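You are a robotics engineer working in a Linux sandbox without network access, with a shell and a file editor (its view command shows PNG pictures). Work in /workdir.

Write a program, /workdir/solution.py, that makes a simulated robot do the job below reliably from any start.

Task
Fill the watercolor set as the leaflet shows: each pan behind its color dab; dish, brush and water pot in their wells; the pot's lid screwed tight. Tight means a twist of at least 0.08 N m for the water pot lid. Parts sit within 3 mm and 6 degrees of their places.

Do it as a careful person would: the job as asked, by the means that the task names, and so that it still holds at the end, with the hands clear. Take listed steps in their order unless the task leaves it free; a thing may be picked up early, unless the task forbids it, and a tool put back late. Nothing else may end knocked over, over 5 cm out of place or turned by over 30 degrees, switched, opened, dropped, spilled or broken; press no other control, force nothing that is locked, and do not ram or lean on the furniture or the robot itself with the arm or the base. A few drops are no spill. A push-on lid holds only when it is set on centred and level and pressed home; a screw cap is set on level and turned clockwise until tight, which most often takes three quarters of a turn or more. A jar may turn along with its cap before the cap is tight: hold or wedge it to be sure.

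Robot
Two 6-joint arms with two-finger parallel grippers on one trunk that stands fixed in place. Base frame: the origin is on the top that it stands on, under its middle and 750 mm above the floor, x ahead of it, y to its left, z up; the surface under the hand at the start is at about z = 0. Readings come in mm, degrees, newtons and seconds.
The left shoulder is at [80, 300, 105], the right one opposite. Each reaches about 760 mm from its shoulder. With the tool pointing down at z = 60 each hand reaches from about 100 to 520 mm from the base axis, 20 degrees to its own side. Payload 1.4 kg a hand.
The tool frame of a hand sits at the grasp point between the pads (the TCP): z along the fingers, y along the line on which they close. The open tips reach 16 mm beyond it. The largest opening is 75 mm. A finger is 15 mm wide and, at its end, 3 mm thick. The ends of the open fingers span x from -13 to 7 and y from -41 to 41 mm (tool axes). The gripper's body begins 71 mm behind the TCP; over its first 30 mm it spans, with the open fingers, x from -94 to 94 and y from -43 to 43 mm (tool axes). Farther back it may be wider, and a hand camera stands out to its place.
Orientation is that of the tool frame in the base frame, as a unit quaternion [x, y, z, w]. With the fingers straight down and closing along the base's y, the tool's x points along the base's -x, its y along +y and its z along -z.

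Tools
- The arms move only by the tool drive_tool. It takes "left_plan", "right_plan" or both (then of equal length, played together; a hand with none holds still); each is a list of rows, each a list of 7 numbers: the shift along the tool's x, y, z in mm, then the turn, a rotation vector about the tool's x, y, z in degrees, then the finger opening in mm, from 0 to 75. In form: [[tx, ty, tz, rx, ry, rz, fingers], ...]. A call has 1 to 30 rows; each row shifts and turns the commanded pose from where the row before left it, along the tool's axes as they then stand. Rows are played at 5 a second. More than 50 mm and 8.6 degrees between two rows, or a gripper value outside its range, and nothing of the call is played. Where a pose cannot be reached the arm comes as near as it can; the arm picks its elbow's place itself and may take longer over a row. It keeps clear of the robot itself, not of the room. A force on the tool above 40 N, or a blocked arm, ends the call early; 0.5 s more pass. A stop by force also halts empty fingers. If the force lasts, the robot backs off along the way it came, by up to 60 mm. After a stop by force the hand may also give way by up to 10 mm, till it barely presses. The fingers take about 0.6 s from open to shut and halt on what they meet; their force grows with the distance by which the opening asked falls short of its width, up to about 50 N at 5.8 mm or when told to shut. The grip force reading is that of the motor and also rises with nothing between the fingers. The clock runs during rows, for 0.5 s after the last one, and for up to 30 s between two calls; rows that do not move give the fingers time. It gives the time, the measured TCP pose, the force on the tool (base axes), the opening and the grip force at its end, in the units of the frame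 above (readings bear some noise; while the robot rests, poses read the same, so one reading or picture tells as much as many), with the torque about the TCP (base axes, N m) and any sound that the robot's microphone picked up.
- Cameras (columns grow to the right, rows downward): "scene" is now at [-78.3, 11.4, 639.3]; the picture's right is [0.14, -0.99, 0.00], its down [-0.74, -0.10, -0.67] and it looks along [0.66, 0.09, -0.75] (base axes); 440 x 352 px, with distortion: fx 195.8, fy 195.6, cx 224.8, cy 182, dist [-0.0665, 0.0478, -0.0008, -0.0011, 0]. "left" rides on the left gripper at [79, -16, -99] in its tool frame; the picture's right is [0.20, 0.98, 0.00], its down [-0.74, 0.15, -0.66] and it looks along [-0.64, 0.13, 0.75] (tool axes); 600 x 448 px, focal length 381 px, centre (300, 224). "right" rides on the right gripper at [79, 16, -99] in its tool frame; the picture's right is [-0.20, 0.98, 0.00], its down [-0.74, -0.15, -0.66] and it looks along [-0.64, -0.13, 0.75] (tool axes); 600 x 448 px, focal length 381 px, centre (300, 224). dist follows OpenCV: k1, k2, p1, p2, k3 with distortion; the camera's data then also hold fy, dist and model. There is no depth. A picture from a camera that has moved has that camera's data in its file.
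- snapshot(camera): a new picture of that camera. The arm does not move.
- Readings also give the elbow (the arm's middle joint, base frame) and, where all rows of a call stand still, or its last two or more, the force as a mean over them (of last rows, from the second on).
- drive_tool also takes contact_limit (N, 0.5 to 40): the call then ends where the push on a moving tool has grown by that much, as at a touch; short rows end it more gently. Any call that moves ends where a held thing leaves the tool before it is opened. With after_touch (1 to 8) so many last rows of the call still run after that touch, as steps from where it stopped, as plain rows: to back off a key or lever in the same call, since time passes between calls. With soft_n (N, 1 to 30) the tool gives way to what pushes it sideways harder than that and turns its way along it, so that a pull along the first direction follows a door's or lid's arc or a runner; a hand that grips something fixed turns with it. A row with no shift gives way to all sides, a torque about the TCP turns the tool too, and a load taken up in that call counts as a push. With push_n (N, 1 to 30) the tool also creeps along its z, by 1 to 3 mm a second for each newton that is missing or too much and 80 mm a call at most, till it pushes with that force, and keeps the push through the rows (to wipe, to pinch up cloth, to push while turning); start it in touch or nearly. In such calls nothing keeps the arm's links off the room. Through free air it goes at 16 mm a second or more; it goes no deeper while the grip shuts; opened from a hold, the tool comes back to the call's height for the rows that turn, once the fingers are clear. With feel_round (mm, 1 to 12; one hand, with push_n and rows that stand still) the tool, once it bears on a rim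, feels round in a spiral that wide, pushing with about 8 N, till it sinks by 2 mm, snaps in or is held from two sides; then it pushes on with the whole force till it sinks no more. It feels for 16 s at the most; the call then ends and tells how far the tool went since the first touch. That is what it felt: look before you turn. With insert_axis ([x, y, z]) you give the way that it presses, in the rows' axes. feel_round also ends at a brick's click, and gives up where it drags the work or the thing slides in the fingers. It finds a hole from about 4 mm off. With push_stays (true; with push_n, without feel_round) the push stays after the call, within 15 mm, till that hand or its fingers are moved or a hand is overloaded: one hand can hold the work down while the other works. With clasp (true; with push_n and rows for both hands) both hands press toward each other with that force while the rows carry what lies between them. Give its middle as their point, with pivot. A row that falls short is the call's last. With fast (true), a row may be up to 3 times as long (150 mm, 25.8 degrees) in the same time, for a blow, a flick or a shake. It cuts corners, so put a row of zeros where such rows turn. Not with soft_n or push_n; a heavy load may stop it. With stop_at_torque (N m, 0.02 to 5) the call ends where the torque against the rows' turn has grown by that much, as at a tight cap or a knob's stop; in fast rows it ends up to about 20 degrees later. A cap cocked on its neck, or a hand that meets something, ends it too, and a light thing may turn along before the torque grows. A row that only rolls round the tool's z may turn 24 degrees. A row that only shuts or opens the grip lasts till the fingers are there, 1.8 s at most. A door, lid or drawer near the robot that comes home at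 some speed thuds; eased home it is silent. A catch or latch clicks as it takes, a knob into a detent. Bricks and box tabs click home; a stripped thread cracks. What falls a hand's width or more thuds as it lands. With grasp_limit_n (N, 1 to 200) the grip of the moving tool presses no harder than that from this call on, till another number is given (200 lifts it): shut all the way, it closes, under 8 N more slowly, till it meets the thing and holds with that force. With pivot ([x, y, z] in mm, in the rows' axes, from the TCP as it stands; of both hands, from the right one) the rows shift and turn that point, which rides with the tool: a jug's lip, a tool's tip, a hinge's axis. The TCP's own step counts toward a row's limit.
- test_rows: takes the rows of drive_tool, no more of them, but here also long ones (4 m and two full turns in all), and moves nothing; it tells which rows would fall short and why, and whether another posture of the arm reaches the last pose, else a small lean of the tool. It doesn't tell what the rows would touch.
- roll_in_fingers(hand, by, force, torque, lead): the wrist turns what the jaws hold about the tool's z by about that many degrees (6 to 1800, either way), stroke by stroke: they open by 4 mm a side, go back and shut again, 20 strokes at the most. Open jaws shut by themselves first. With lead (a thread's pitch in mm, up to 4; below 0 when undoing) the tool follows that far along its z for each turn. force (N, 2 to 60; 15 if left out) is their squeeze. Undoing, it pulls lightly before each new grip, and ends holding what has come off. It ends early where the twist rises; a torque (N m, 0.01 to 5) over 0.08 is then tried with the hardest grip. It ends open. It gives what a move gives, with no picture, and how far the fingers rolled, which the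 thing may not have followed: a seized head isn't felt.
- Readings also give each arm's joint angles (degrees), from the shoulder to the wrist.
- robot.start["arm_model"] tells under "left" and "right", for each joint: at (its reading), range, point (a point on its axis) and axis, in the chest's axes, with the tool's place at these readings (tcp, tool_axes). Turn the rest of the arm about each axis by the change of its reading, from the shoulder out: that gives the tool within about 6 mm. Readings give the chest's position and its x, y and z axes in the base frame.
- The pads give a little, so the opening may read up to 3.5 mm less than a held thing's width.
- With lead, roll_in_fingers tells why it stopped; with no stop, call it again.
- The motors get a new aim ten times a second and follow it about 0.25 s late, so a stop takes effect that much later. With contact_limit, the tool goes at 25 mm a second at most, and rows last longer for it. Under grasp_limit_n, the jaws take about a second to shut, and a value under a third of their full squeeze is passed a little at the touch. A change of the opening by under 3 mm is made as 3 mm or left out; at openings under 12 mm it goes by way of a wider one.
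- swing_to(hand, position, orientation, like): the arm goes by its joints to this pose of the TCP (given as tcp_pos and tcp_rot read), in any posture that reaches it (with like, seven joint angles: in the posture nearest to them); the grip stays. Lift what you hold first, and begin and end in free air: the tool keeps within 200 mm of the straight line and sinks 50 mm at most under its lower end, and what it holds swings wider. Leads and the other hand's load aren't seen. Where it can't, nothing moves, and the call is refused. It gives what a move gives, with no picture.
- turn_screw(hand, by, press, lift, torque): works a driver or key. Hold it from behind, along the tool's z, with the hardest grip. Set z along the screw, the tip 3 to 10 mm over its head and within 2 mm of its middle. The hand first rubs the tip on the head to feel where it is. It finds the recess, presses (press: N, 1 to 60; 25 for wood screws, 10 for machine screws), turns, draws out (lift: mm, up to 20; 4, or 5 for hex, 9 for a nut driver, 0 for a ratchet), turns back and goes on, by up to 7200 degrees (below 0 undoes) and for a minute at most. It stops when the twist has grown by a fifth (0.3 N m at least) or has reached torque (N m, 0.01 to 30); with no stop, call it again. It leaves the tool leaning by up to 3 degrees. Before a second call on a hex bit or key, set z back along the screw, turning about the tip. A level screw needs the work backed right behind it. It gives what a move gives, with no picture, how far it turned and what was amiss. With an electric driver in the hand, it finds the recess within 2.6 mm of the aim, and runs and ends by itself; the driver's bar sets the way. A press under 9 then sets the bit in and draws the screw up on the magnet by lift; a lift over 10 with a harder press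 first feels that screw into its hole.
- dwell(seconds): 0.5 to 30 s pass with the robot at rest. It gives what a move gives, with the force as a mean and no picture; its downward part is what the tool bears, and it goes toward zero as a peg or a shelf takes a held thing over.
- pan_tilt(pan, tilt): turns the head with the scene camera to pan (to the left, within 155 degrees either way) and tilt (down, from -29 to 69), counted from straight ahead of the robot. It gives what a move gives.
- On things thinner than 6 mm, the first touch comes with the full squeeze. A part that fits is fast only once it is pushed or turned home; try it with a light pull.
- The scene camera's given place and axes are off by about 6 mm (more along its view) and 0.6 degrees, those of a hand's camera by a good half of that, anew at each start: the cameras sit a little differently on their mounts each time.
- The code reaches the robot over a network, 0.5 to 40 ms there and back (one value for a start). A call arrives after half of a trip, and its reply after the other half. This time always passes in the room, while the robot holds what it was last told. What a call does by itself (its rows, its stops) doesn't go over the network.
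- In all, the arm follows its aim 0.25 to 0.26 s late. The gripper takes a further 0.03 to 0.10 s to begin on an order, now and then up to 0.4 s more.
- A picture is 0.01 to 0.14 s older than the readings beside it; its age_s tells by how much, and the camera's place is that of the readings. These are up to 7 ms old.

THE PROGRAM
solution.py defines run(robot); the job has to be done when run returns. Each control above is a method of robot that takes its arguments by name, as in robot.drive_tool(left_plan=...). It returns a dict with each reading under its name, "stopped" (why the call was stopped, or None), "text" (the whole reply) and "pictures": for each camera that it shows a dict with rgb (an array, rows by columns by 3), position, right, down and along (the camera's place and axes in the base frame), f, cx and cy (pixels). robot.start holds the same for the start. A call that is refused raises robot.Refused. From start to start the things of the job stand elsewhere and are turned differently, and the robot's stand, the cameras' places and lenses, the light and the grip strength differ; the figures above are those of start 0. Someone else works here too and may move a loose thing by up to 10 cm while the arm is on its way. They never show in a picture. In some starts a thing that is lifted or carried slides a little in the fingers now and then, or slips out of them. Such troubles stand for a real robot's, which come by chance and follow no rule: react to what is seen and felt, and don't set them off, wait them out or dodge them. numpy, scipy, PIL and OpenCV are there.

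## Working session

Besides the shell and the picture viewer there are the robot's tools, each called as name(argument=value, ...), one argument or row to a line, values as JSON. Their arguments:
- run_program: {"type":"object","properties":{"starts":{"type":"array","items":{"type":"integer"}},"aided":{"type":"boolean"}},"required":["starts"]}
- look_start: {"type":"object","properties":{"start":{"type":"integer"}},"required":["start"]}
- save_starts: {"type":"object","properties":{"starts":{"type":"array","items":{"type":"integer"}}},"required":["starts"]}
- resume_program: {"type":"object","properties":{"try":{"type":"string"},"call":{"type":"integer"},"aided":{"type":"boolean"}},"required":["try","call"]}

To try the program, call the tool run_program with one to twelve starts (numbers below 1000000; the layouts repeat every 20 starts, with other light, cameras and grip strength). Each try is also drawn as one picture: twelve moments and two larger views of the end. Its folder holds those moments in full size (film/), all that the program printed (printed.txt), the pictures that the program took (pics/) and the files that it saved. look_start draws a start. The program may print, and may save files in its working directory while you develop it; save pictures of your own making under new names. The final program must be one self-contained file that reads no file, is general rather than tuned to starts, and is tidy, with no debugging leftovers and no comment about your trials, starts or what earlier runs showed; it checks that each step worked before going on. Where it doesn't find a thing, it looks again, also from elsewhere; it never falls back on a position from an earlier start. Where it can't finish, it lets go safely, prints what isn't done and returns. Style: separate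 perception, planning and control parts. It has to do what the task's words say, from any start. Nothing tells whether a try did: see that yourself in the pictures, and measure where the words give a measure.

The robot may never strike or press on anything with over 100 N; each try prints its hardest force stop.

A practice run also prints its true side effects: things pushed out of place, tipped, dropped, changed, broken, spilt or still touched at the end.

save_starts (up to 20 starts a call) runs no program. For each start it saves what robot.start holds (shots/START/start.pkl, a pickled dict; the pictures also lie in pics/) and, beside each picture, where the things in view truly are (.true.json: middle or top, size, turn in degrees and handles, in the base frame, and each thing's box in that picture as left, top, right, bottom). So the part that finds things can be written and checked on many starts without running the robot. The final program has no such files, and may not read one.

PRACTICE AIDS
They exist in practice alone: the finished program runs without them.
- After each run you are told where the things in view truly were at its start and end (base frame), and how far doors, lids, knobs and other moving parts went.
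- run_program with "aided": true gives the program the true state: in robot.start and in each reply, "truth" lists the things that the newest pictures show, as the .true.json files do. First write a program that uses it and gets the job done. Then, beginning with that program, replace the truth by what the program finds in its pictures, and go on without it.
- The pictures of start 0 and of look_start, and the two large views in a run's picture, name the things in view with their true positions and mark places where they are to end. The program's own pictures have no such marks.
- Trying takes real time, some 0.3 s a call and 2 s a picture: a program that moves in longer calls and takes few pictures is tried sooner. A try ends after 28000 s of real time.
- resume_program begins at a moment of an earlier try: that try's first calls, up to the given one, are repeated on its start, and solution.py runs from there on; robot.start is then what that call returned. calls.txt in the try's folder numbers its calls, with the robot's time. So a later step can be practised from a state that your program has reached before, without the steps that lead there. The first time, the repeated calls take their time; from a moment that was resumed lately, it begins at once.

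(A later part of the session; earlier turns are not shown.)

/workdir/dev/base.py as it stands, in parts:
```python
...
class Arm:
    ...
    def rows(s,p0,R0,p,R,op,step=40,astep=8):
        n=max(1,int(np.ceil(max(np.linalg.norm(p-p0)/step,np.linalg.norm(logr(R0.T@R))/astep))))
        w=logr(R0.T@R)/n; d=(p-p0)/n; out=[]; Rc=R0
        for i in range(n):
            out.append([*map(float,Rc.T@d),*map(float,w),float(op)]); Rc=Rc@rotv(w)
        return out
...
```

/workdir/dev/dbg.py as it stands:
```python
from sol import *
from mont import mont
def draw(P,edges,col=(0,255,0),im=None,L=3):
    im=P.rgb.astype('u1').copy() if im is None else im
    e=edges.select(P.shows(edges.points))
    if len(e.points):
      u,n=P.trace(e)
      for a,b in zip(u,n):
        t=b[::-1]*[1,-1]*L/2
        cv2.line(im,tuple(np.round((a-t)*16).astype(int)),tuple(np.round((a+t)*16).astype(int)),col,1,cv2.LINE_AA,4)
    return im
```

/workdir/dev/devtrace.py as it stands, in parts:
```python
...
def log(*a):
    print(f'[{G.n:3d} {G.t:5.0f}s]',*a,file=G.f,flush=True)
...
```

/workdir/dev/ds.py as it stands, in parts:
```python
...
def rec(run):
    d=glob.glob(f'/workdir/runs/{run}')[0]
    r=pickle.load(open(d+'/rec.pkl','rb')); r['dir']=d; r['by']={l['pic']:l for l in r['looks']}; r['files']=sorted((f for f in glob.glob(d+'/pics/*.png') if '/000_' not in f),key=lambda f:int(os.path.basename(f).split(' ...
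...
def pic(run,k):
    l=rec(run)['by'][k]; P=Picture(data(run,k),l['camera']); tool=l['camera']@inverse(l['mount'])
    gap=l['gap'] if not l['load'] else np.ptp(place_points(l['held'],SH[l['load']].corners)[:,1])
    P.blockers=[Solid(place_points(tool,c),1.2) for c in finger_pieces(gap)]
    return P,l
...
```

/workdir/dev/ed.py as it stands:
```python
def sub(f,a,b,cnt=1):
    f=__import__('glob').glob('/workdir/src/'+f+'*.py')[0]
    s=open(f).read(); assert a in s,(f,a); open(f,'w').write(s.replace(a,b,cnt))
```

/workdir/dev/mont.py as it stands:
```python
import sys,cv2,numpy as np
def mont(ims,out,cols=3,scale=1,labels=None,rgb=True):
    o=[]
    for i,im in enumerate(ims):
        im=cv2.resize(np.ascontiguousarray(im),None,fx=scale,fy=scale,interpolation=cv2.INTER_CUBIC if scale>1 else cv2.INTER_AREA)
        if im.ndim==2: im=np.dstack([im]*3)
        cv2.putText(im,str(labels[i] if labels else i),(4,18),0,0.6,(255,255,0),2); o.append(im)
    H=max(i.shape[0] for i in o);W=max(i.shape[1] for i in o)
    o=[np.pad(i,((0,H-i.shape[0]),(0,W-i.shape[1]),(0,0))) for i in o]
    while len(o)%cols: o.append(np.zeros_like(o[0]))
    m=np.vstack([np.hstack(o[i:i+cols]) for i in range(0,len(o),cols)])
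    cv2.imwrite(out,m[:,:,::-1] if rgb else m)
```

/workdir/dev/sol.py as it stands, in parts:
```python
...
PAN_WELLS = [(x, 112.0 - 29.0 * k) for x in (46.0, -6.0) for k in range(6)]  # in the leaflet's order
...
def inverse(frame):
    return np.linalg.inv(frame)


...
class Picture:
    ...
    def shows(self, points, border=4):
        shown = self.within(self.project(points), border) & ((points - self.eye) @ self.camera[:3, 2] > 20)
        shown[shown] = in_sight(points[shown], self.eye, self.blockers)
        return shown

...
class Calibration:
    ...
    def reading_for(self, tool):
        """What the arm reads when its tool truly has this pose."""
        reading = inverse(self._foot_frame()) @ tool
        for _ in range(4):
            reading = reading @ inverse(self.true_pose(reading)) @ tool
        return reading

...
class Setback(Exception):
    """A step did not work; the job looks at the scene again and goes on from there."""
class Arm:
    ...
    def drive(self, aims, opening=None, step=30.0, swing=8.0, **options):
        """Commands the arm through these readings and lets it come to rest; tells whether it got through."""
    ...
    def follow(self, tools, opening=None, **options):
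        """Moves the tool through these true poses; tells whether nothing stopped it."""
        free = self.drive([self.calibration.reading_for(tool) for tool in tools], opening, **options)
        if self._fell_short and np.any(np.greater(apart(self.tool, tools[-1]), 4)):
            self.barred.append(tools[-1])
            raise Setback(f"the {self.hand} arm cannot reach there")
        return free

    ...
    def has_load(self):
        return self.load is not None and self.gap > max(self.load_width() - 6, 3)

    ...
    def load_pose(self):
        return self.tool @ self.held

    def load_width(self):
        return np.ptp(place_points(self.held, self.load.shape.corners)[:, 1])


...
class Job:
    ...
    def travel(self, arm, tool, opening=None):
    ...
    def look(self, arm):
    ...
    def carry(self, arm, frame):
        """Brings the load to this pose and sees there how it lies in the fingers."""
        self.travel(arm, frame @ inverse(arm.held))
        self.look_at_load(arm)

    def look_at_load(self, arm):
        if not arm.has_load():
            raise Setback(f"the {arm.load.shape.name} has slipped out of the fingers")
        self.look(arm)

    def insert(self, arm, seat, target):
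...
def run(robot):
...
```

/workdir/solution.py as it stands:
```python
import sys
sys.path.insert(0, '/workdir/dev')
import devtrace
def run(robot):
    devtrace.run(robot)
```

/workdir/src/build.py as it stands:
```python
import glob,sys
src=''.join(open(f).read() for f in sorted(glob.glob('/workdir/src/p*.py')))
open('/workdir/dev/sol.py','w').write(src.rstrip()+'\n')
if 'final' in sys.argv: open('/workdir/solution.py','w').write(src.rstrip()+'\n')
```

```bash
cd /workdir; ctx(){ n=$(grep -n "^\[ *$2 .*RECOVER" runs/017_start$1/log.txt | head -1 | cut -d: -f1); echo "=== $1 $2"; sed -n "$((n-$3)),$((n+$4))p" runs/017_start$1/log.txt | grep -vE "settle|follow" | cut -c1-140; }; ctx 46 261 2 12; ctx 46 314 2 14;  ctx 49 299 2 12; ctx 49 352 2 12; ctx 52 208 2 14; ctx 57 89 2 14; ctx 57 396 2 14
```

```text
=== 46 261
[260   475s]    grip gap 31.5
[261   476s]    STOP drive_tool stopped in row 2 (left hand): the held thing left the tool; the commanded pose is now the measured one
[261   476s] RECOVER the pan could not be lifted
[264   481s] look left pic72 at [139.7 240.  126. ] sup 0.99 n 30 corr [-0.1  0.2  0.3  0.  -0.1  0.1] cpu 0.8 parts 16
[264   481s]      new pan [ 95.7 320.2  19. ] y22 t0 ERR[-0.6  0.2 -0. ] dy0.2 tt0 rinf
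[266   484s] look left pic73 at [139.4 279.4 125.7] sup 1.00 n 33 corr [ 0.   0.   0.1  0.  -0.   0.1] cpu 2.3 parts 16
[266   484s]      upd pan [ 95.6 320.4  18.9] y22 t0 ERR[-0.7  0.4 -0.1] dy0.3 tt0 r230
[266   484s] PLAN pan 4 of the front row: left w32.0 pan [ 95.6 320.4  18.9] y22 t0 ERR[-0.7  0.4 -0.1] dy0.3 tt0 tilt 0->0 rest None cpu 0.
[268   489s] look left pic74 at [ 95.5 319.8  74.4] sup 0.98 n 36 corr [-0.2 -0.5  0.  -0.   0.1 -0.2] cpu 1.3 parts 16
=== 46 314
[314   574s]    STOP drive_tool stopped in row 14 (left hand): the held thing left the tool; the commanded pose is now the measured one
[314   574s] RECOVER the left arm was stopped on its way
[317   577s] look left pic83 at [-35.2  80.9  99.1] sup 0.95 n 246 corr [ 0.5  0.9 -0.3 -0.  -0.   0.1] cpu 0.4 parts 16
[317   577s]      new pan [ 10.1 167.8  18.7] y116 t0 ERR[ 0.8  0.8 -0.3] dy0.2 tt0 rinf
[319   579s] look left pic84 at [-35.8  80.3  99.4] sup 0.96 n 248 corr [ 0.  0.  0. -0. -0.  0.] cpu 0.2 parts 16
[319   579s]      upd pan [ 10.2 167.8  18.7] y116 t0 ERR[ 0.9  0.8 -0.3] dy0.1 tt0 r225
[319   579s] PLAN pan 6 of the front row: left w22.0 pan [ 10.2 167.8  18.7] y116 t0 ERR[ 0.9  0.8 -0.3] dy0.1 tt0 tilt 0->0 rest None cpu 0
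[321   582s] look left pic85 at [  8.6 168.1  74.9] sup 0.89 n 152 corr [ 0.1  0.   0.1 -0.   0.1 -0.1] cpu 0.2 parts 16
[321   582s]      upd pan [  9.8 168.1  19. ] y116 t0 ERR[ 0.5  1.1 -0. ] dy0.2 tt0 r175
=== 49 299
[298   574s]    grip gap 49.8
[299   575s]    STOP drive_tool stopped in row 2 (right hand): the held thing left the tool; the commanded pose is now the measured one
[299   575s] RECOVER the dish could not be lifted
[302   578s] look right pic82 at [ -69.1 -441.1  126.6] sup 0.93 n 236 corr [ 0.1  0.3  0.7 -0.2  0.2  0.1] cpu 1.1 parts 16
[302   578s]      new dish [ -48.3 -407.2   19.5] y0 t0 ERR[ 0.7  0.8 -0.5] dy0.0 tt0 rinf
[304   581s] look right pic83 at [ -34.9 -481.8  100. ] sup 1.00 n 53 corr [ 0.1 -0.2 -0.1  0.1  0.1 -0.2] cpu 1.0 parts 16
[304   581s]      upd dish [ -48.4 -407.2   19.5] y0 t0 ERR[ 0.6  0.8 -0.5] dy0.0 tt0 r212
[304   581s] PLAN dish: right w52.0 dish [ -48.4 -407.2   19.5] y0 t0 ERR[ 0.6  0.8 -0.5] dy0.0 tt0 tilt 0->0 rest None cpu 0.0
[306   584s] look right pic84 at [ -49.3 -406.7   72.6] sup 0.99 n 36 corr [-0.4  0.2 -0.2  0.   0.   0.1] cpu 0.1 parts 16
=== 49 352
[352   678s]    STOP drive_tool stopped in row 9 (right hand): the held thing left the tool; the commanded pose is now the measured one
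[352   678s] RECOVER the right arm was stopped on its way
[355   681s] look right pic93 at [ -35.2 -238.4   99.6] sup 0.93 n 138 corr [-0.1  0.   0.2 -0.   0.1 -0. ] cpu 0.3 parts 16
[355   681s]      upd lid [ -60.  -248.9   17.9] y20 t0 ERR[-0.   0.1 -0.1] dy0.0 tt0 r182
[355   681s]      new water pot [  34.5 -329.8   32.9] y58 t0 ERR[ 0.5  0.2 -0.1] dy0.5 tt0 rinf
[357   683s] look right pic94 at [   0.6 -280.5   99.7] sup 0.99 n 91 corr [ 0.1 -0.2  0.1 -0.  -0.  -0. ] cpu 0.1 parts 16
[357   683s]      upd water pot [  34.5 -329.9   32.9] y58 t0 ERR[ 0.5  0.1 -0.1] dy0.4 tt0 r195
[357   683s] PLAN water pot: right w36.0 water pot [  34.5 -329.9   32.9] y58 t0 ERR[ 0.5  0.1 -0.1] dy0.4 tt0 tilt 10->10 rest None cpu 0.0
=== 52 208
[208   436s]    STOP drive_tool stopped in row 9 (left hand): the held thing left the tool; the commanded pose is now the measured one
[208   436s] RECOVER the left arm was stopped on its way
[211   440s] look left pic69 at [ 34.1  79.9 100.1] sup 0.96 n 188 corr [-0.1  0.4  0.2 -0.1  0.1  0.1] cpu 1.5 parts 16
[211   440s]      new pan [-33.9 183.   19.1] y178 t0 ERR[-0.2  1.   0.1] dy-0.3 tt0 rinf
[213   444s] look left pic70 at [ 34.5 159.3  99.9] sup 0.98 n 89 corr [ 0.2 -0.2  0.1 -0.   0.1 -0.1] cpu 0.7 parts 16
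[213   444s]      upd pan [-34.1 183.   18.8] y178 t0 ERR[-0.4  1.  -0.2] dy-0.2 tt0 r211
[213   444s] PLAN pan 1 of the front row: left w32.0 pan [-34.1 183.   18.8] y178 t0 ERR[-0.4  1.  -0.2] dy-0.2 tt0 tilt 0->0 rest None cpu 
[215   447s] look left pic71 at [-35.5 182.8  73.9] sup 0.99 n 29 corr [-0.1 -0.1 -0.1 -0.   0.  -0. ] cpu 1.4 parts 16
[215   447s]      upd pan [ 15.  190.5  19.1] y160 t0 ERR[-0.3  0.5  0.1] dy0.2 tt0 r176
[215   447s]      upd pan [-33.9 182.8  19.1] y178 t0 ERR[-0.2  0.8  0.1] dy-0.2 tt0 r169
=== 57 89
[ 89   160s]    STOP drive_tool stopped in row 6 (left hand): the held thing left the tool; the commanded pose is now the measured one
[ 89   160s] RECOVER the left arm was stopped on its way
[ 92   163s] look left pic31 at [ 71.7  79.5 100.4] sup 0.94 n 148 corr [ 0.3  0.4  0.3 -0.  -0.   0.1] cpu 0.3 parts 16
[ 92   163s]      new pan [106.7 161.9  18.9] y70 t0 ERR[ 0.7 -0.1 -0.1] dy-0.4 tt0 rinf
[ 94   165s] look left pic32 at [70.1 79.6 99.3] sup 0.95 n 157 corr [ 0.   0.1 -0.2  0.   0.   0. ] cpu 0.2 parts 16
[ 94   165s]      upd pan [106.8 162.   18.9] y70 t0 ERR[ 0.8 -0.  -0.1] dy-0.4 tt0 r231
[ 94   165s] PLAN pan 2 of the back row: left w32.0 pan [106.8 162.   18.9] y70 t0 ERR[ 0.8 -0.  -0.1] dy-0.4 tt0 tilt 10->10 rest None cpu 
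[ 96   168s] look left pic33 at [ 96.  165.6  72.7] sup 0.96 n 54 corr [ 0.8  0.2  0.1  0.  -0.   0. ] cpu 0.2 parts 16
[ 96   168s]      upd pan [102.5 238.   18.8] y44 t0 ERR[ 0.5 -0.  -0.2] dy-0.5 tt0 r185
[ 96   168s]      upd pan [106.8 161.5  18.8] y70 t0 ERR[ 0.8 -0.5 -0.2] dy-0.3 tt0 r182
=== 57 396
[396   747s]    STOP drive_tool stopped in row 8 (right hand): the held thing left the tool; the commanded pose is now the measured one
[396   747s] RECOVER the right arm was stopped on its way
[399   750s] look right pic99 at [  -0.6 -281.4  124.7] sup 0.91 n 217 corr [ 0.4 -0.5  0.1 -0.1 -0.  -0.1] cpu 1.1 parts 16
[399   750s]      new water pot [  10.3 -275.4   33. ] y7 t0 ERR[ 0.3 -0.4 -0. ] dy-0.2 tt0 rinf
[401   753s] look right pic100 at [ -72.  -279.5  100.4] sup 0.94 n 89 corr [-0.2  0.3  0.3 -0.1  0.  -0.1] cpu 0.9 parts 16
[401   753s]      upd water pot [  10.5 -275.1   32.9] y7 t0 ERR[ 0.5 -0.1 -0.1] dy-0.2 tt0 r205
[401   753s] PLAN water pot: right w36.0 water pot [  10.5 -275.1   32.9] y7 t0 ERR[ 0.5 -0.1 -0.1] dy-0.2 tt0 tilt 10->10 rest None cpu 0.0
[403   756s] look right pic101 at [  11.6 -285.7   86. ] sup 0.84 n 180 corr [ 0.2 -0.1  0.1 -0.   0.   0. ] cpu 1.6 parts 16
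[403   756s]      upd water pot [  10.3 -275.1   32.9] y7 t0 ERR[ 0.3 -0.1 -0.1] dy0.4 tt0 r171
```

```bash
cd /workdir/dev; python3 - <<'E'
from ed import sub
sub('p7','''        if self._fell_short and np.any''','''        if self.load and not self.has_load():
            raise Setback(f"the {self.load.shape.name} has slipped out of the fingers")
        if self._fell_short and np.any''')
sub('p8','''        self.travel(arm, frame @ inverse(arm.held))
        self.look_at_load(arm)

    def look_at_load(self, arm):
        if not arm.has_load():
            raise Setback(f"the {arm.load.shape.name} has slipped out of the fingers")
        self.look(arm)
''','''        self.travel(arm, frame @ inverse(arm.held))
        self.look(arm)
''')
E
sed -i 's/self.look_at_load(arm)/self.look(arm)/' ../src/p8_job.py; cd ..; python3 src/build.py
cat > dev/cfg.py <<'E'
# practice only: lets go of loads on the way, to rehearse the recovery
import sol, devtrace
from sol import *
from devtrace import log,G
def main(robot):
    rng=np.random.default_rng(int(abs(robot.start['left_tcp_pos'][0]*1000+robot.start['right_tcp_pos'][1]*77)))
    old=Job.carry; count={}
    def carry(job,arm,frame):
        name=arm.load.shape.name; p=0.45 if name=='pan' else 0.75
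        far=np.linalg.norm(frame[:3,3]-arm.load_pose[:3,3])>45
        if far and count.get(name,0)<(6 if name=='pan' else 1) and rng.random()<p:
            count[name]=count.get(name,0)+1
            route=job.planner.route(arm,frame@inverse(arm.held),arm.gap)
            k=int(np.clip(len(route)*rng.uniform(0.35,1.0),1,len(route)-1))
            plan=[arm.calibration.reading_for(t) for t in route[:k+1]]
            real=arm.robot
            class R:
                def drive_tool(s,**kw):
                    key=arm.hand+'_plan'; rows=kw[key]
                    if rows[-1][:6]==[0]*6:
                        for r in rows[-3:]: r[6]=min(arm.load_width()+5,75)
                    return real.drive_tool(**kw)
            arm.robot=R(); arm.drive(plan); arm.robot=real
            log('TESTDROP',name,'at',arm.load_pose[:3,3]); arm.drive([],0)
            raise Setback('test drop')
        return old(job,arm,frame)
    Job.carry=carry
    sol.run(robot)
E
```

```text
(no output)
```

run_program(
  starts=[60,64,67,70,75,76],
  aided=true,
)

```text
start 60: the program ran to its end; ended at 2012 s after 970 calls; force stops 0; side effects: none; picture: runs/018_start60/film.png
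truly, at the start (base frame, mm): large watercolor pan middle [380.0, 440.0, 19.0], turned -68.0 degrees; large watercolor pan middle [300.0, -70.0, 19.0], turned -89.0 degrees; square water pot middle [290.0, -152.0, 33.0], turned 81.0 degrees; large watercolor pan middle [220.0, 310.0, 19.0], turned -99.0 degrees; large watercolor pan middle [380.0, 375.0, 19.0], turned -110.0 degrees; short wash brush middle [409.0, 120.0, 23.0], turned -90.0 degrees; large watercolor pan middle [220.0, -70.0, 19.0], turned -95.0 degrees; large watercolor pan middle [220.0, 375.0, 19.0], turned -94.0 degrees; large watercolor pan middle [363.0, -90.0, 19.0], turned 19.0 degrees; large watercolor pan middle [307.0, 302.0, 19.0], turned -143.0 degrees; small mixing dish middle [210.0, -222.0, 20.0], turned 155.0 degrees; large watercolor pan middle [312.0, 390.0, 19.0], turned -175.0 degrees; large watercolor pan middle [380.0, 310.0, 19.0], turned -76.0 degrees; water pot lid middle [309.0, -283.0, 18.0], turned 88.0 degrees; watercolor board middle [305.0, 120.0, 12.0], turned -90.0 degrees; wooden pan holder middle [285.0, 120.0, 21.0], turned -90.0 degrees
truly, at the end (base frame, mm): large watercolor pan middle [279.0, 145.0, 31.0], turned 90.0 degrees; large watercolor pan middle [331.0, 232.0, 31.0], turned -90.0 degrees; large watercolor pan middle [331.0, 174.0, 31.0], turned -90.0 degrees; square water pot middle [323.0, 22.0, 39.0], turned -90.0 degrees; large watercolor pan middle [331.0, 145.0, 31.0], turned 90.0 degrees; large watercolor pan middle [331.0, 116.0, 31.0], turned -90.0 degrees; short wash brush middle [233.0, 160.0, 29.0], turned -90.0 degrees; large watercolor pan middle [331.0, 87.0, 31.0], turned -90.0 degrees; large watercolor pan middle [280.0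, 232.0, 31.0], turned -90.0 degrees; large watercolor pan middle [279.0, 117.0, 31.0], turned 90.0 degrees; large watercolor pan middle [279.0, 204.0, 31.0], turned -90.0 degrees; large watercolor pan middle [279.0, 174.0, 31.0], turned -90.0 degrees; small mixing dish middle [255.0, 26.0, 33.0], turned 83.0 degrees; large watercolor pan middle [279.0, 87.0, 31.0], turned 90.0 degrees; large watercolor pan middle [331.0, 203.0, 31.0], turned -90.0 degrees; water pot lid middle [270.0, -26.0, 28.0], turned 116.0 degrees
pan 1 of the back row: test drop
pan 3 of the back row: test drop
pan 3 of the back row: test drop
pan 3 of the back row: test drop
pan 4 of the back row: test drop
pan 5 of the back row: test drop
pan 3 of the front row: the fingers missed the pan
dish: test drop
brush: test drop
water pot: test drop
pan 1 of the back row: the pan is not as it was seen before
lid: test drop
Not done: lid.

start 64: the program ran to its end; ended at 1615 s after 833 calls; force stops 0; side effects: none; picture: runs/018_start64/film.png
truly, at the start (base frame, mm): large watercolor pan middle [372.0, 435.0, 19.0], turned 149.0 degrees; large watercolor pan middle [300.0, -70.0, 19.0], turned -89.0 degrees; square water pot middle [294.0, -148.0, 33.0], turned 56.0 degrees; large watercolor pan middle [220.0, 310.0, 19.0], turned -99.0 degrees; large watercolor pan middle [380.0, 375.0, 19.0], turned -110.0 degrees; short wash brush middle [409.0, 120.0, 23.0], turned -90.0 degrees; large watercolor pan middle [220.0, -70.0, 19.0], turned -95.0 degrees; large watercolor pan middle [220.0, 375.0, 19.0], turned -94.0 degrees; large watercolor pan middle [380.0, -70.0, 19.0], turned -110.0 degrees; large watercolor pan middle [300.0, 310.0, 19.0], turned -110.0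 degrees; small mixing dish middle [211.0, -214.0, 20.0], turned -48.0 degrees; large watercolor pan middle [300.0, 375.0, 19.0], turned -102.0 degrees; large watercolor pan middle [380.0, 310.0, 19.0], turned -76.0 degrees; water pot lid middle [357.0, -276.0, 18.0], turned 15.0 degrees; watercolor set leaflet middle [566.0, 193.0, 133.0], turned -93.0 degrees; watercolor board middle [305.0, 120.0, 12.0], turned -90.0 degrees
truly, at the end (base frame, mm): large watercolor pan middle [279.0, 145.0, 31.0], turned 90.0 degrees; large watercolor pan middle [331.0, 232.0, 31.0], turned -90.0 degrees; large watercolor pan middle [331.0, 174.0, 31.0], turned -90.0 degrees; square water pot middle [323.0, 22.0, 39.0], turned -179.0 degrees; large watercolor pan middle [331.0, 145.0, 31.0], turned 90.0 degrees; large watercolor pan middle [331.0, 116.0, 31.0], turned 90.0 degrees; short wash brush middle [376.0, 129.0, 16.0], turned -90.0 degrees; large watercolor pan middle [331.0, 87.0, 31.0], turned -90.0 degrees; large watercolor pan middle [279.0, 232.0, 31.0], turned -90.0 degrees; large watercolor pan middle [279.0, 116.0, 31.0], turned 90.0 degrees; large watercolor pan middle [279.0, 203.0, 31.0], turned 90.0 degrees; large watercolor pan middle [279.0, 174.0, 31.0], turned -90.0 degrees; small mixing dish middle [254.0, 26.0, 33.0], turned 114.0 degrees; large watercolor pan middle [279.0, 87.0, 31.0], turned 90.0 degrees; large watercolor pan middle [331.0, 203.0, 31.0], turned 90.0 degrees; water pot lid middle [323.0, 22.0, 57.0], turned 121.0 degrees
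pan 2 of the front row: test drop
freeing the hand: the left arm cannot reach there
pan 2 of the front row: test drop
pan 4 of the front row: test drop
dish: test drop
brush: test drop
water pot: test drop
lid: test drop
Not done: brush.

start 67: the program ran to its end; ended at 11 s after 12 calls; force stops 0; side effects: none; picture: runs/018_start67/film.png
truly, at the start (base frame, mm): large watercolor pan middle [330.0, 540.0, 19.0], turned -68.0 degrees; large watercolor pan middle [250.0, 540.0, 19.0], turned -77.0 degrees; large watercolor pan middle [250.0, 30.0, 19.0], turned -89.0 degrees; square water pot middle [258.0, -124.0, 33.0], turned -95.0 degrees; large watercolor pan middle [170.0, 410.0, 19.0], turned -99.0 degrees; large watercolor pan middle [322.0, 488.0, 19.0], turned -75.0 degrees; short wash brush middle [359.0, 220.0, 23.0], turned -90.0 degrees; large watercolor pan middle [162.0, 45.0, 19.0], turned 50.0 degrees; large watercolor pan middle [170.0, 475.0, 19.0], turned -94.0 degrees; large watercolor pan middle [170.0, 540.0, 19.0], turned -83.0 degrees; large watercolor pan middle [330.0, 30.0, 19.0], turned -110.0 degrees; large watercolor pan middle [250.0, 410.0, 19.0], turned -110.0 degrees; small mixing dish middle [146.0, -90.0, 20.0], turned -12.0 degrees; large watercolor pan middle [250.0, 475.0, 19.0], turned -102.0 degrees; large watercolor pan middle [330.0, 410.0, 19.0], turned -76.0 degrees; water pot lid middle [286.0, -192.0, 18.0], turned 15.0 degrees
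truly, at the end (base frame, mm): large watercolor pan middle [330.0, 540.0, 19.0], turned -68.0 degrees; large watercolor pan middle [250.0, 540.0, 19.0], turned -77.0 degrees; large watercolor pan middle [250.0, 30.0, 19.0], turned -89.0 degrees; square water pot middle [258.0, -124.0, 33.0], turned -95.0 degrees; large watercolor pan middle [170.0, 410.0, 19.0], turned -99.0 degrees; large watercolor pan middle [322.0, 488.0, 19.0], turned -75.0 degrees; short wash brush middle [359.0, 220.0, 23.0], turned -90.0 degrees; large watercolor pan middle [162.0, 45.0, 19.0], turned 50.0 degrees; large watercolor pan middle [170.0, 475.0, 19.0], turned -94.0 degrees; large watercolor pan middle [170.0, 540.0, 19.0], turned -83.0 degrees; large watercolor pan middle [330.0, 30.0, 19.0], turned -110.0 degrees; large watercolor pan middle [250.0, 410.0, 19.0], turned -110.0 degrees; small mixing dish middle [146.0, -90.0, 20.0], turned -12.0 degrees; large watercolor pan middle [250.0, 475.0, 19.0], turned -102.0 degrees; water pot lid middle [286.0, -192.0, 18.0], turned 15.0 degrees; wooden pan holder middle [235.0, 220.0, 21.0], turned -90.0 degrees
Not done: the holder was not found.

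start 70: the program ran to its end; ended at 1619 s after 815 calls; force stops 0; side effects: none; picture: runs/018_start70/film.png
truly, at the start (base frame, mm): large watercolor pan middle [366.0, 451.0, 19.0], turned -47.0 degrees; large watercolor pan middle [300.0, -70.0, 19.0], turned -89.0 degrees; square water pot middle [246.0, -126.0, 33.0], turned 75.0 degrees; large watercolor pan middle [220.0, 310.0, 19.0], turned -99.0 degrees; large watercolor pan middle [380.0, 375.0, 19.0], turned -110.0 degrees; short wash brush middle [409.0, 120.0, 23.0], turned -90.0 degrees; large watercolor pan middle [220.0, -70.0, 19.0], turned -95.0 degrees; large watercolor pan middle [220.0, 375.0, 19.0], turned -94.0 degrees; large watercolor pan middle [364.0, -70.0, 19.0], turned -138.0 degrees; large watercolor pan middle [300.0, 310.0, 19.0], turned -110.0 degrees; small mixing dish middle [187.0, -206.0, 20.0], turned 124.0 degrees; large watercolor pan middle [300.0, 375.0, 19.0], turned -102.0 degrees; large watercolor pan middle [380.0, 310.0, 19.0], turned -76.0 degrees; water pot lid middle [315.0, -287.0, 18.0], turned -77.0 degrees; watercolor set leaflet middle [575.0, 159.0, 133.0], turned -85.0 degrees; watercolor board middle [305.0, 120.0, 12.0], turned -90.0 degrees
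truly, at the end (base frame, mm): large watercolor pan middle [279.0, 145.0, 31.0], turned 90.0 degrees; large watercolor pan middle [331.0, 232.0, 31.0], turned -90.0 degrees; large watercolor pan middle [331.0, 174.0, 31.0], turned -90.0 degrees; square water pot middle [323.0, 22.0, 39.0], turned 91.0 degrees; large watercolor pan middle [331.0, 145.0, 31.0], turned 90.0 degrees; large watercolor pan middle [331.0, 116.0, 31.0], turned 90.0 degrees; short wash brush middle [361.0, 131.0, 23.0], turned -90.0 degrees; large watercolor pan middle [331.0, 86.0, 31.0], turned -90.0 degrees; large watercolor pan middle [279.0, 232.0, 31.0], turned -90.0 degrees; large watercolor pan middle [279.0, 116.0, 31.0], turned 90.0 degrees; large watercolor pan middle [279.0, 203.0, 31.0], turned 90.0 degrees; large watercolor pan middle [279.0, 174.0, 31.0], turned 90.0 degrees; small mixing dish middle [255.0, 26.0, 33.0], turned 109.0 degrees; large watercolor pan middle [279.0, 87.0, 31.0], turned 90.0 degrees; large watercolor pan middle [331.0, 203.0, 31.0], turned 90.0 degrees; water pot lid middle [323.0, 22.0, 57.0], turned 92.0 degrees
pan 3 of the back row: test drop
dish: the dish has slipped out of the fingers
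dish: test drop
brush: test drop
water pot: test drop
lid: test drop
Not done: brush.

start 75: the program ran to its end; ended at 1097 s after 579 calls; force stops 0; side effects: none; picture: runs/018_start75/film.png
truly, at the start (base frame, mm): large watercolor pan middle [364.0, 338.0, 19.0], turned -162.0 degrees; large watercolor pan middle [300.0, 340.0, 19.0], turned -77.0 degrees; large watercolor pan middle [300.0, -170.0, 19.0], turned -89.0 degrees; square water pot middle [378.0, -245.0, 33.0], turned -160.0 degrees; large watercolor pan middle [220.0, 210.0, 19.0], turned -99.0 degrees; large watercolor pan middle [380.0, 275.0, 19.0], turned -110.0 degrees; short wash brush middle [409.0, 20.0, 23.0], turned -90.0 degrees; large watercolor pan middle [239.0, -165.0, 19.0], turned -132.0 degrees; large watercolor pan middle [220.0, 275.0, 19.0], turned -94.0 degrees; large watercolor pan middle [220.0, 340.0, 19.0], turned -83.0 degrees; large watercolor pan middle [380.0, -170.0, 19.0], turned -110.0 degrees; large watercolor pan middle [319.0, 203.0, 19.0], turned 124.0 degrees; small mixing dish middle [212.0, -373.0, 20.0], turned 116.0 degrees; large watercolor pan middle [312.0, 293.0, 19.0], turned -33.0 degrees; large watercolor pan middle [380.0, 210.0, 19.0], turned -76.0 degrees; water pot lid middle [289.0, -237.0, 18.0], turned -158.0 degrees
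truly, at the end (base frame, mm): large watercolor pan middle [278.0, 45.0, 31.0], turned 90.0 degrees; large watercolor pan middle [279.0, 74.0, 31.0], turned 90.0 degrees; large watercolor pan middle [331.0, 74.0, 31.0], turned -90.0 degrees; square water pot middle [323.0, -78.0, 39.0], turned -89.0 degrees; large watercolor pan middle [331.0, 45.0, 31.0], turned -90.0 degrees; large watercolor pan middle [331.0, 16.0, 31.0], turned 90.0 degrees; short wash brush middle [233.0, 61.0, 29.0], turned -90.0 degrees; large watercolor pan middle [331.0, -13.0, 31.0], turned -90.0 degrees; large watercolor pan middle [279.0, 132.0, 31.0], turned -90.0 degrees; large watercolor pan middle [279.0, 16.0, 31.0], turned -90.0 degrees; large watercolor pan middle [279.0, 103.0, 31.0], turned -90.0 degrees; large watercolor pan middle [331.0, 132.0, 31.0], turned 90.0 degrees; small mixing dish middle [255.0, -74.0, 33.0], turned 96.0 degrees; large watercolor pan middle [279.0, -13.0, 31.0], turned -90.0 degrees; large watercolor pan middle [331.0, 103.0, 31.0], turned -90.0 degrees; water pot lid middle [323.0, -78.0, 57.0], turned 131.0 degrees
pan 1 of the back row: test drop
pan 2 of the back row: test drop
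pan 4 of the back row: test drop
pan 4 of the back row: test drop
pan 5 of the back row: test drop
pan 6 of the back row: test drop
dish: test drop
brush: test drop
water pot: test drop
lid: test drop
The set is filled and the lid is tight.

start 76: the program ran to its end; ended at 880 s after 507 calls; force stops 0; side effects: none; picture: runs/018_start76/film.png
truly, at the start (base frame, mm): large watercolor pan middle [380.0, 440.0, 19.0], turned -68.0 degrees; large watercolor pan middle [313.0, -76.0, 19.0], turned 73.0 degrees; square water pot middle [312.0, -274.0, 33.0], turned 83.0 degrees; large watercolor pan middle [220.0, 310.0, 19.0], turned -99.0 degrees; large watercolor pan middle [375.0, 390.0, 19.0], turned 29.0 degrees; short wash brush middle [409.0, 120.0, 23.0], turned -90.0 degrees; large watercolor pan middle [220.0, -70.0, 19.0], turned -95.0 degrees; large watercolor pan middle [220.0, 375.0, 19.0], turned -94.0 degrees; large watercolor pan middle [380.0, -70.0, 19.0], turned -110.0 degrees; large watercolor pan middle [300.0, 310.0, 19.0], turned -110.0 degrees; small mixing dish middle [276.0, -191.0, 20.0], turned 96.0 degrees; large watercolor pan middle [300.0, 375.0, 19.0], turned -102.0 degrees; large watercolor pan middle [390.0, 324.0, 19.0], turned -46.0 degrees; water pot lid middle [257.0, -310.0, 18.0], turned 90.0 degrees; watercolor board middle [305.0, 120.0, 12.0], turned -90.0 degrees; wooden pan holder middle [285.0, 120.0, 21.0], turned -90.0 degrees
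truly, at the end (base frame, mm): large watercolor pan middle [279.0, 145.0, 31.0], turned 89.0 degrees; large watercolor pan middle [331.0, 232.0, 31.0], turned 90.0 degrees; large watercolor pan middle [331.0, 174.0, 31.0], turned 90.0 degrees; square water pot middle [323.0, 22.0, 39.0], turned 1.0 degrees; large watercolor pan middle [331.0, 144.0, 31.0], turned 90.0 degrees; large watercolor pan middle [331.0, 87.0, 31.0], turned -90.0 degrees; short wash brush middle [233.0, 161.0, 29.0], turned -90.0 degrees; large watercolor pan middle [279.0, 116.0, 31.0], turned 90.0 degrees; large watercolor pan middle [280.0, 232.0, 31.0], turned -90.0 degrees; large watercolor pan middle [331.0, 116.0, 31.0], turned 90.0 degrees; large watercolor pan middle [279.0, 203.0, 31.0], turned 90.0 degrees; large watercolor pan middle [279.0, 174.0, 31.0], turned -90.0 degrees; small mixing dish middle [254.0, 26.0, 33.0], turned 97.0 degrees; large watercolor pan middle [279.0, 87.0, 31.0], turned 90.0 degrees; large watercolor pan middle [331.0, 203.0, 31.0], turned -90.0 degrees; water pot lid middle [323.0, 22.0, 57.0], turned -121.0 degrees
pan 2 of the back row: test drop
pan 3 of the back row: test drop
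pan 3 of the back row: test drop
pan 4 of the back row: test drop
pan 6 of the back row: test drop
pan 1 of the front row: test drop
water pot: test drop
The set is filled and the lid is tight.
```

```bash
cd /workdir/dev; cat > t17.py <<'E'
from ds import *
import sys
ims=[]
for run in sys.argv[1:]:
    r=rec(run); L=r['looks']
    # last look with best view of the pan wells
    best=max(L[-25:],key=lambda l:pic(run,l['pic'])[0].shows(np.array([(x,y,38.) for x,y in PAN_WELLS]+[(x-22,y,30.) for x,y in PAN_WELLS])).sum())
    ims.append(pic(run,best['pic'])[0].rgb.astype('u1'))
    l=L[-1]; pans=[a for a in l['after'] if a[0]=='pan']
    print(run,best['pic'])
    for k,(x,y) in enumerate(PAN_WELLS):
        a=min(pans,key=lambda a:np.hypot(a[1][0,3]-x,a[1][1,3]-y)); d=l['dabs'][k]
        print('  ',k,'dab',d[0]/d[1],f'w{d[1]:.1f}','pan',a[3]/max(a[4],1e-9),f'w{a[4]:.1f}')
mont(ims,'/workdir/v/a.png',2,1.5,sys.argv[1:])
E
python3 t17.py 018_start75 018_start76; grep -E "FILL|PLAN|TESTDROP" ../runs/018_start75/log.txt | cut -c1-110 | head -34
```

```text
018_start75 138
   0 dab [ 0.91  0.73 -0.53] w37.1 pan [0.82 0.58 0.25] w26.0
   1 dab [ 0.9   0.24 -0.64] w35.1 pan [ 0.97  0.32 -0.42] w16.6
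   2 dab [ 0.8  -0.48 -0.56] w44.2 pan [ 0.83 -0.32 -0.39] w21.3
   3 dab [0.9  0.29 0.58] w52.0 pan [0.94 0.34 0.58] w25.3
   4 dab [ 0.14 -0.33  0.45] w32.0 pan [ 0.15 -0.29  0.41] w13.0
   5 dab [-0.38 -0.21  0.62] w18.7 pan [-0.28 -0.18  0.58] w8.8
   6 dab [-0.58  0.4   0.47] w20.7 pan [-0.47  0.37  0.43] w9.9
   7 dab [-0.02  0.41 -0.51] w29.9 pan [ 0.05  0.44 -0.43] w16.1
   8 dab [0.94 0.72 0.42] w43.3 pan [1.02 0.94 0.93] w13.8
   9 dab [ 0.38 -0.13 -0.44] w37.0 pan [ 0.31 -0.18 -0.49] w14.6
   10 dab [0.5  0.49 0.61] w33.3 pan [0.38 0.36 0.47] w16.9
   11 dab [-0.39 -0.5  -0.45] w24.0 pan [-0.35 -0.48 -0.45] w17.5
018_start76 120
   0 dab [ 0.93  0.75 -0.48] w47.1 pan [ 0.94  0.75 -0.32] w25.6
   1 dab [ 0.89  0.21 -0.65] w65.4 pan [ 0.92  0.26 -0.48] w37.3
   2 dab [ 0.76 -0.56 -0.64] w71.5 pan [ 0.86 -0.39 -0.49] w28.1
   3 dab [0.86 0.22 0.48] w67.4 pan [0.9  0.26 0.51] w41.8
   4 dab [ 0.1  -0.42  0.36] w45.8 pan [0.37 0.32 0.43] w6.7
   5 dab [-0.51 -0.35  0.47] w24.1 pan [ 0.09 -0.36  0.32] w15.6
   6 dab [-0.49  0.45  0.48] w24.1 pan [-0.41  0.43  0.44] w13.5
   7 dab [-0.05  0.35 -0.54] w46.4 pan [-0.01  0.37 -0.49] w19.5
   8 dab [0.85 0.61 0.28] w50.5 pan [0.86 0.61 0.29] w23.4
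   9 dab [ 0.26 -0.3  -0.66] w48.5 pan [ 0.24 -0.28 -0.56] w26.4
   10 dab [0.38 0.36 0.46] w39.2 pan [0.87 0.76 0.79] w9.6
   11 dab [-0.55 -0.68 -0.66] w24.4 pan [-0.35 -0.47 -0.44] w13.0
[ 37    62s] FILL pan 1 of the back row
[ 71   136s] PLAN pan 1 of the back row: left w22.0 pan [ 15.  320.2  18.9] y14 t0 ERR[-0.3  0.2 -0.1] dy0.6 t
[ 80   149s] TESTDROP pan at [ 37.5 168.8  44.1]
[ 88   160s] PLAN pan 1 of the back row: left w32.0 pan [ 27.6 230.5  23.1] y57 t90 ERR[-0.7 -0.5  0.1] dy26.9
[107   193s] PLAN pan 1 of the back row: left w32.0 pan [-15.2 239.6  23. ] y165 t90 ERR[-0.5  0.6  0. ] dy-44
[122   216s] PLAN pan 1 of the back row: left w22.0 pan [ 34.3 182.1  18.8] y33 t0 ERR[-0.   0.1 -0.2] dy-0.3 
[137   240s] FILL pan 2 of the back row
[137   240s] PLAN pan 2 of the back row: left w32.0 pan [ 95.5 190.4  18.8] y13 t0 ERR[ 0.2  0.4 -0.2] dy-0.6 
[146   253s] TESTDROP pan at [ 62.7 117.5  51.9]
[152   262s] PLAN pan 2 of the back row: left w32.0 pan [ 78.6 151.4  18.9] y8 t0 ERR[ 0.3  0.4 -0.1] dy0.4 tt
[170   287s] FILL pan 3 of the back row
[170   287s] PLAN pan 3 of the back row: right w32.0 pan [  15.1 -190.1   18.9] y-179 t0 ERR[-0.2 -0.1 -0.1] d
[188   327s] FILL pan 4 of the back row
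[188   327s] PLAN pan 4 of the back row: left w32.0 pan [-64.9 190.   18.9] y171 t0 ERR[-0.2 -0.  -0.1] dy-0.3
[197   352s] TESTDROP pan at [-20.2 122.9  45.4]
[203   360s] PLAN pan 4 of the back row: left w32.0 pan [-47.1 162.2  19. ] y-8 t0 ERR[-0.4  0.2 -0. ] dy0.1 t
[210   372s] TESTDROP pan at [47.3 24.8 46.4]
[216   384s] PLAN pan 4 of the back row: right w32.0 pan [46.5 26.1 34.3] y168 t18 ERR[ 1.2 -0.9 -1.7] dy3.4 t
[235   428s] FILL pan 5 of the back row
[235   428s] PLAN pan 5 of the back row: left w32.0 pan [ 95.5 254.9  18.8] y160 t0 ERR[ 0.2 -0.1 -0.2] dy0.4 
[243   450s] TESTDROP pan at [ 67.  105.5  48.4]
[249   458s] PLAN pan 5 of the back row: left w32.0 pan [ 75.3 145.2  18.7] y-12 t0 ERR[ 0.   0.2 -0.3] dy-0.3
[265   495s] FILL pan 6 of the back row
[265   495s] PLAN pan 6 of the back row: right w32.0 pan [ -46.1 -184.9   18.8] y138 t0 ERR[-0.4  0.1 -0.2] dy
[274   512s] TESTDROP pan at [ 15.5 -84.1  46.3]
[280   520s] PLAN pan 6 of the back row: right w32.0 pan [  -8.  -126.    36.8] y154 t0 ERR[-0.3  0.  -0.2] dy
[298   567s] FILL pan 1 of the front row
[298   567s] PLAN pan 1 of the front row: left w32.0 pan [-64.8 253.8  18.9] y-4 t1 ERR[-0.1 -1.2 -0.1] dy-0.1
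[320   612s] FILL pan 2 of the front row
[320   612s] PLAN pan 2 of the front row: right w32.0 pan [  95.4 -189.8   18.9] y160 t0 ERR[ 0.1  0.2 -0.1] d
[336   642s] FILL pan 3 of the front row
[336   642s] PLAN pan 3 of the front row: left w32.0 pan [-17.1 303.1  18.7] y-149 t0 ERR[-0.4  0.1 -0.3] dy-0
[354   678s] FILL pan 4 of the front row
[354   678s] PLAN pan 4 of the front row: left w32.0 pan [ 79.5 317.7  19. ] y107 t0 ERR[ 0.2 -0.3 -0. ] dy0.5
```

View /workdir/v/a.png

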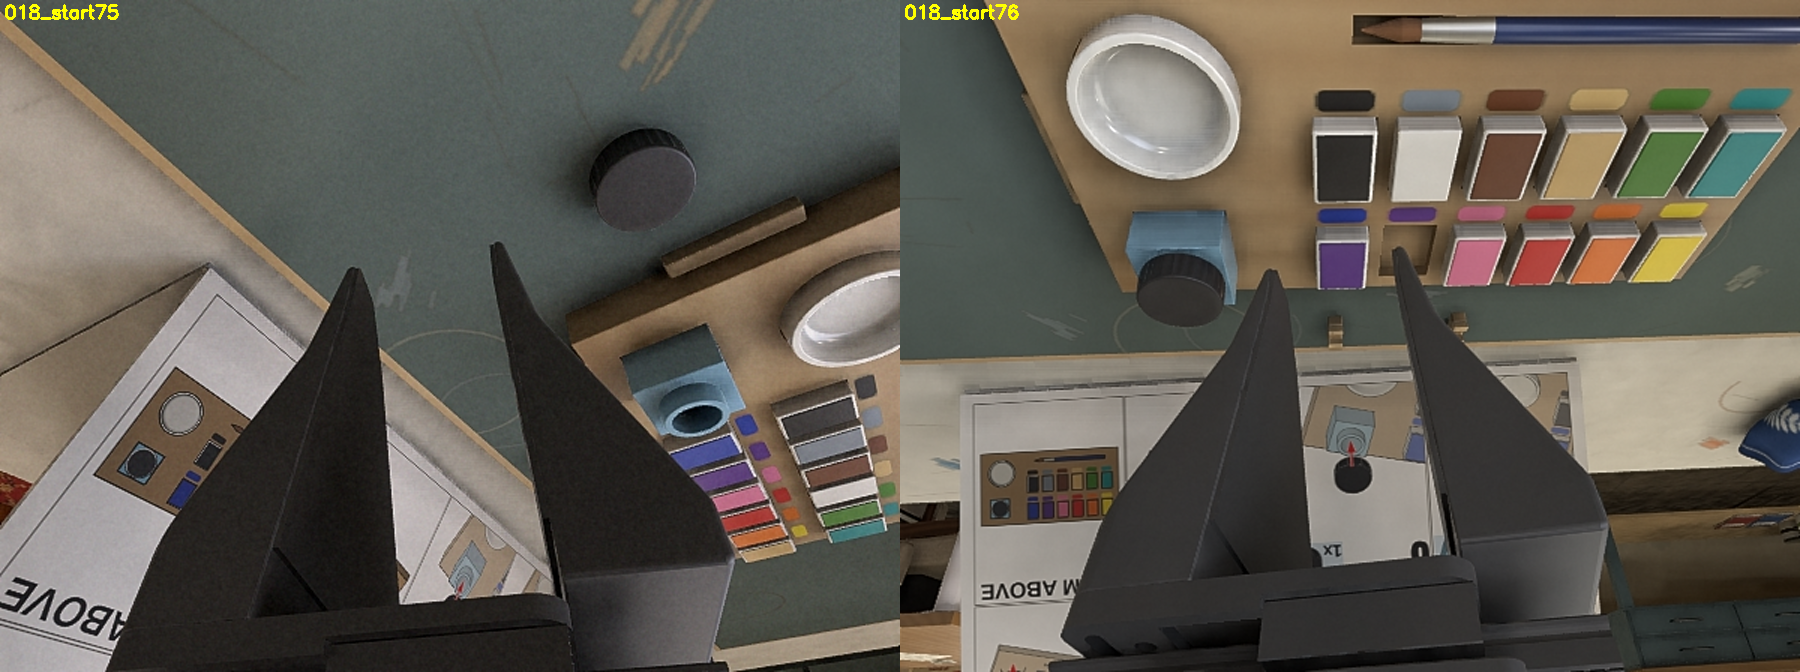

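```bash
cd /workdir/dev; cat ../src/p3*.py; python3 - <<'E'
import cv2,glob
from mont import mont
fs=sorted(glob.glob('/workdir/runs/018_start67/pics/*scene.png'))
mont([cv2.imread(f)[:,:,::-1] for f in fs],'/workdir/v/a.png',4,1,[f[-14:] for f in fs])
E
for s in 64 70; do sed -n '/TESTDROP brush/,$p' ../runs/018_start$s/log.txt | grep -E "brush" | cut -c1-140 | head -12; done;  sed -n '/TESTDROP lid/,$p' ../runs/018_start60/log.txt | grep -E " lid" | cut -c1-140 | head
```

```text
# ======================================================================================
# Perception: the holder, the board and the fingers as landmarks
# ======================================================================================

def holder_edges():
    pieces = [rectangle_edges((0, 0), HOLDER_HALF, HOLDER_TOP, -WOODIER, 9),
              rectangle_edges(BRUSH_WELL, BRUSH_WELL_HALF, HOLDER_TOP, WOODIER, 8),
              rectangle_edges(POT_WELL, POT_WELL_HALF, HOLDER_TOP, WOODIER, 5),
              ring_edges(DISH_WELL, DISH_WELL_RADIUS, HOLDER_TOP, WOODIER, 30)]
    for x, y in PAN_WELLS:
        pieces.append(rectangle_edges((x, y), PAN_WELL_HALF, HOLDER_TOP, WOODIER, 8, corner=3))
        pieces.append(rectangle_edges((x + DAB_OFFSET, y), DAB_HALF, HOLDER_TOP, ANY_CHANGE, 9, corner=3.2))
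    return Edges.join(pieces)


LANDMARKS = Edges.join([holder_edges(),
                        rectangle_edges(BOARD_MIDDLE, BOARD_HALF - BOARD_RIM, BOARD_TOP + 0.3, WOODIER, 9)])
HOLDER_SOLID = Solid(box_corners(HOLDER_HALF, 0, HOLDER_TOP), -0.5)


def find_holder(data):
    """The set frame in the base frame as the head camera shows it, or None: wood amid the board's green."""
    cell, xs, ys = 4, np.arange(-60.0, 760, 4), np.arange(-720.0, 720, 4)
    ground = np.stack([*np.meshgrid(xs, ys, indexing="ij"), np.full((len(xs), len(ys)), HOLDER_TOP - 5)], axis=-1)
    local = (ground - data["position"]) @ np.array([data["right"], data["down"], data["along"]]).T
    lens = np.array([[data["f"], 0, data["cx"]], [0, data.get("fy", data["f"]), data["cy"]], [0, 0, 1]])
    pixels = cv2.projectPoints(local.reshape(-1, 3), np.zeros(3), np.zeros(3), lens, data.get("dist"))[0]
    pixels = np.where(local[..., 2:] > 100, pixels.reshape(*ground.shape[:2], 2), -1).astype(np.float32)
    red, green, blue = np.log(cv2.remap(data["rgb"], pixels, None, cv2.INTER_LINEAR) + 8.0).transpose(2, 0, 1)
    wood = np.clip((red - blue - 0.2) / 0.2, 0, 1) * np.clip((red - green - 0.05) / 0.1, 0, 1)
    cloth = np.clip((green - red + 0.06) / 0.06, 0, 1) * (green > 3.3) * (green < 5.1)

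    best = (0.0, None)
    window = np.stack(np.meshgrid(*[np.arange(-50, 51) * cell] * 2, indexing="ij"), axis=-1)
    for yaw in range(-30, 31, 3):
        beyond = np.abs(window @ turn((0, 0, yaw))[:2, :2]) - HOLDER_HALF
        inside, around = beyond.max(axis=-1) < 0, (beyond.max(axis=-1) > 8) & (beyond.max(axis=-1) < 36)
        score = (cv2.filter2D(wood - cloth, -1, inside / inside.sum(), borderType=cv2.BORDER_CONSTANT)
                 .clip(0) * cv2.filter2D(cloth - wood, -1, around / around.sum(), borderType=cv2.BORDER_CONSTANT))
        i, j = np.unravel_index(score.argmax(), score.shape)
        if score[i, j] > best[0]:
            best = (score[i, j], flat_pose(xs[i], ys[j], 0, yaw))
    return best[1] if best[0] > 0.3 else None


def finger_edges(gap, eye):
    counts, spans = (10, 12, 2, 4, 16), ((0.25, 0.92), (0.08, 0.95), (0.35, 0.65), (0.25, 0.85), (0.04, 0.6))
    outwards = ((0, 1, 0), (0, 1, 0), (0, 0, 1), (0, -1, 0), (0, -1, 0))
    pieces = []
    for side in (1, -1):
        outline = (FINGER_OUTLINE + (0, gap / 2, 0)) * (1, side, 1)
        shown = 5 if gap / 2 - side * eye[1] > 6 else 3
        pieces += [line_edges(outline[i], outline[i + 1], np.multiply(outwards[i], (1, side, 1)), BRIGHTER,
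                              counts[i], spans[i]) for i in range(shown)]
    return Edges.join(pieces)


def find_mount(shots, nominal):
    """The camera's pose in the frame of the fingers, from pairs of picture data and finger opening."""
    views = [(Picture(data, nominal), lambda eye, gap=gap: finger_edges(gap, eye)) for data, gap in shots]
    shifts = np.array(list(itertools.product(np.arange(-9, 9.1, 1.5), repeat=3)))
    scores = 0
    for picture, model in views:
        edges = model(picture.eye)
        pixels = picture.project(edges.points[:, None] + shifts)
        scores = scores + picture.match(pixels, picture.trace(edges)[1], edges.change)
    fit = fit_edges(views, pose(shifts[scores.argmax()]), spread([3] * 3, [0.25] * 3), expected=np.eye(4))
    return inverse(fit.pose) @ nominal


def locate(picture, doubt, solids):
    """Fits the landmarks to a picture whose camera pose is this doubtful; the fit's pose is the set's."""
    landmarks = LANDMARKS.select(in_sight(LANDMARKS.points, picture.eye, solids))
    views = [(picture, lambda eye: landmarks)]
    edges = landmarks.select(picture.shows(landmarks.points))
    if len(edges.points) < 15:
        return Fit(np.eye(4), np.zeros((6, 6)), 0.0, 0.0, 0)
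    middle = picture.on_plane(picture.project(edges.points).mean(axis=0), HOLDER_TOP)
    twists = np.random.default_rng(0).multivariate_normal(np.zeros(6), doubt, 40)
    guesses = [nudged(np.eye(4), twist) for twist in twists]
    shifts = np.array([picture.project(place_points(guess, middle)) - picture.project(middle) for guess in guesses])
    radius = min(3 * shifts.std(axis=0).max(), 110)
    fits = [fit_edges(views, np.eye(4), doubt, (10, 6, 3, 2))]
    if radius > 12 and (fits[0].support < 0.8 or radius > 30):
        few, starts = edges.select(slice(None, None, 1 + len(edges.points) // 150)), []
        for guess, shift in list(zip(guesses, shifts))[:int(radius / 2)]:
            guess = picture.swing(place_points(guess, middle), -shift) @ guess
            shift, score = picture.best_shift(few.placed(guess), radius, 4)
            starts.append((score, picture.swing(middle, shift) @ guess))
        starts.sort(key=lambda start: -start[0])
        fits += [fit_edges(views, start, doubt, (14, 12, 10, 6, 3, 2), np.eye(4)) for _, start in starts[:8]]
    return max(fits, key=lambda fit: fit.support)

[382   652s] TESTDROP brush at [54.4 14.7 46.6]
[685  1249s] FILL brush
[758  1436s] FILL brush
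[403   755s] TESTDROP brush at [37.  20.  48.7]
[515   990s]      new brush [71.5 55.5 36.1] y91 t2 rinf
[517   992s]      upd brush [71.6 59.4 35.8] y91 t2 r194
[578  1076s]      GONE brush [71.6 59.4 35.8] y91 t2
[584  1083s]      new brush [72.  17.7 35.9] y-89 t2 ERR[-4.3  6.7 12.9] dy0.6 tt35 rinf
[586  1086s]      GONE brush [72.  17.7 35.9] y-89 t2 ERR[-4.3  6.7 12.9] dy0.6 tt35
[674  1283s] FILL brush
[742  1446s] FILL brush
[806  1605s]      new brush [72.1 16.4 34.5] y-90 t0 ERR[-4.2  5.4 11.5] dy0.2 tt35 rinf
[808  1608s]      GONE brush [72.1 16.4 34.5] y-90 t0 ERR[-4.2  5.4 11.5] dy0.2 tt35
[963  2000s] TESTDROP lid at [  12.1 -121.1   70. ]
```

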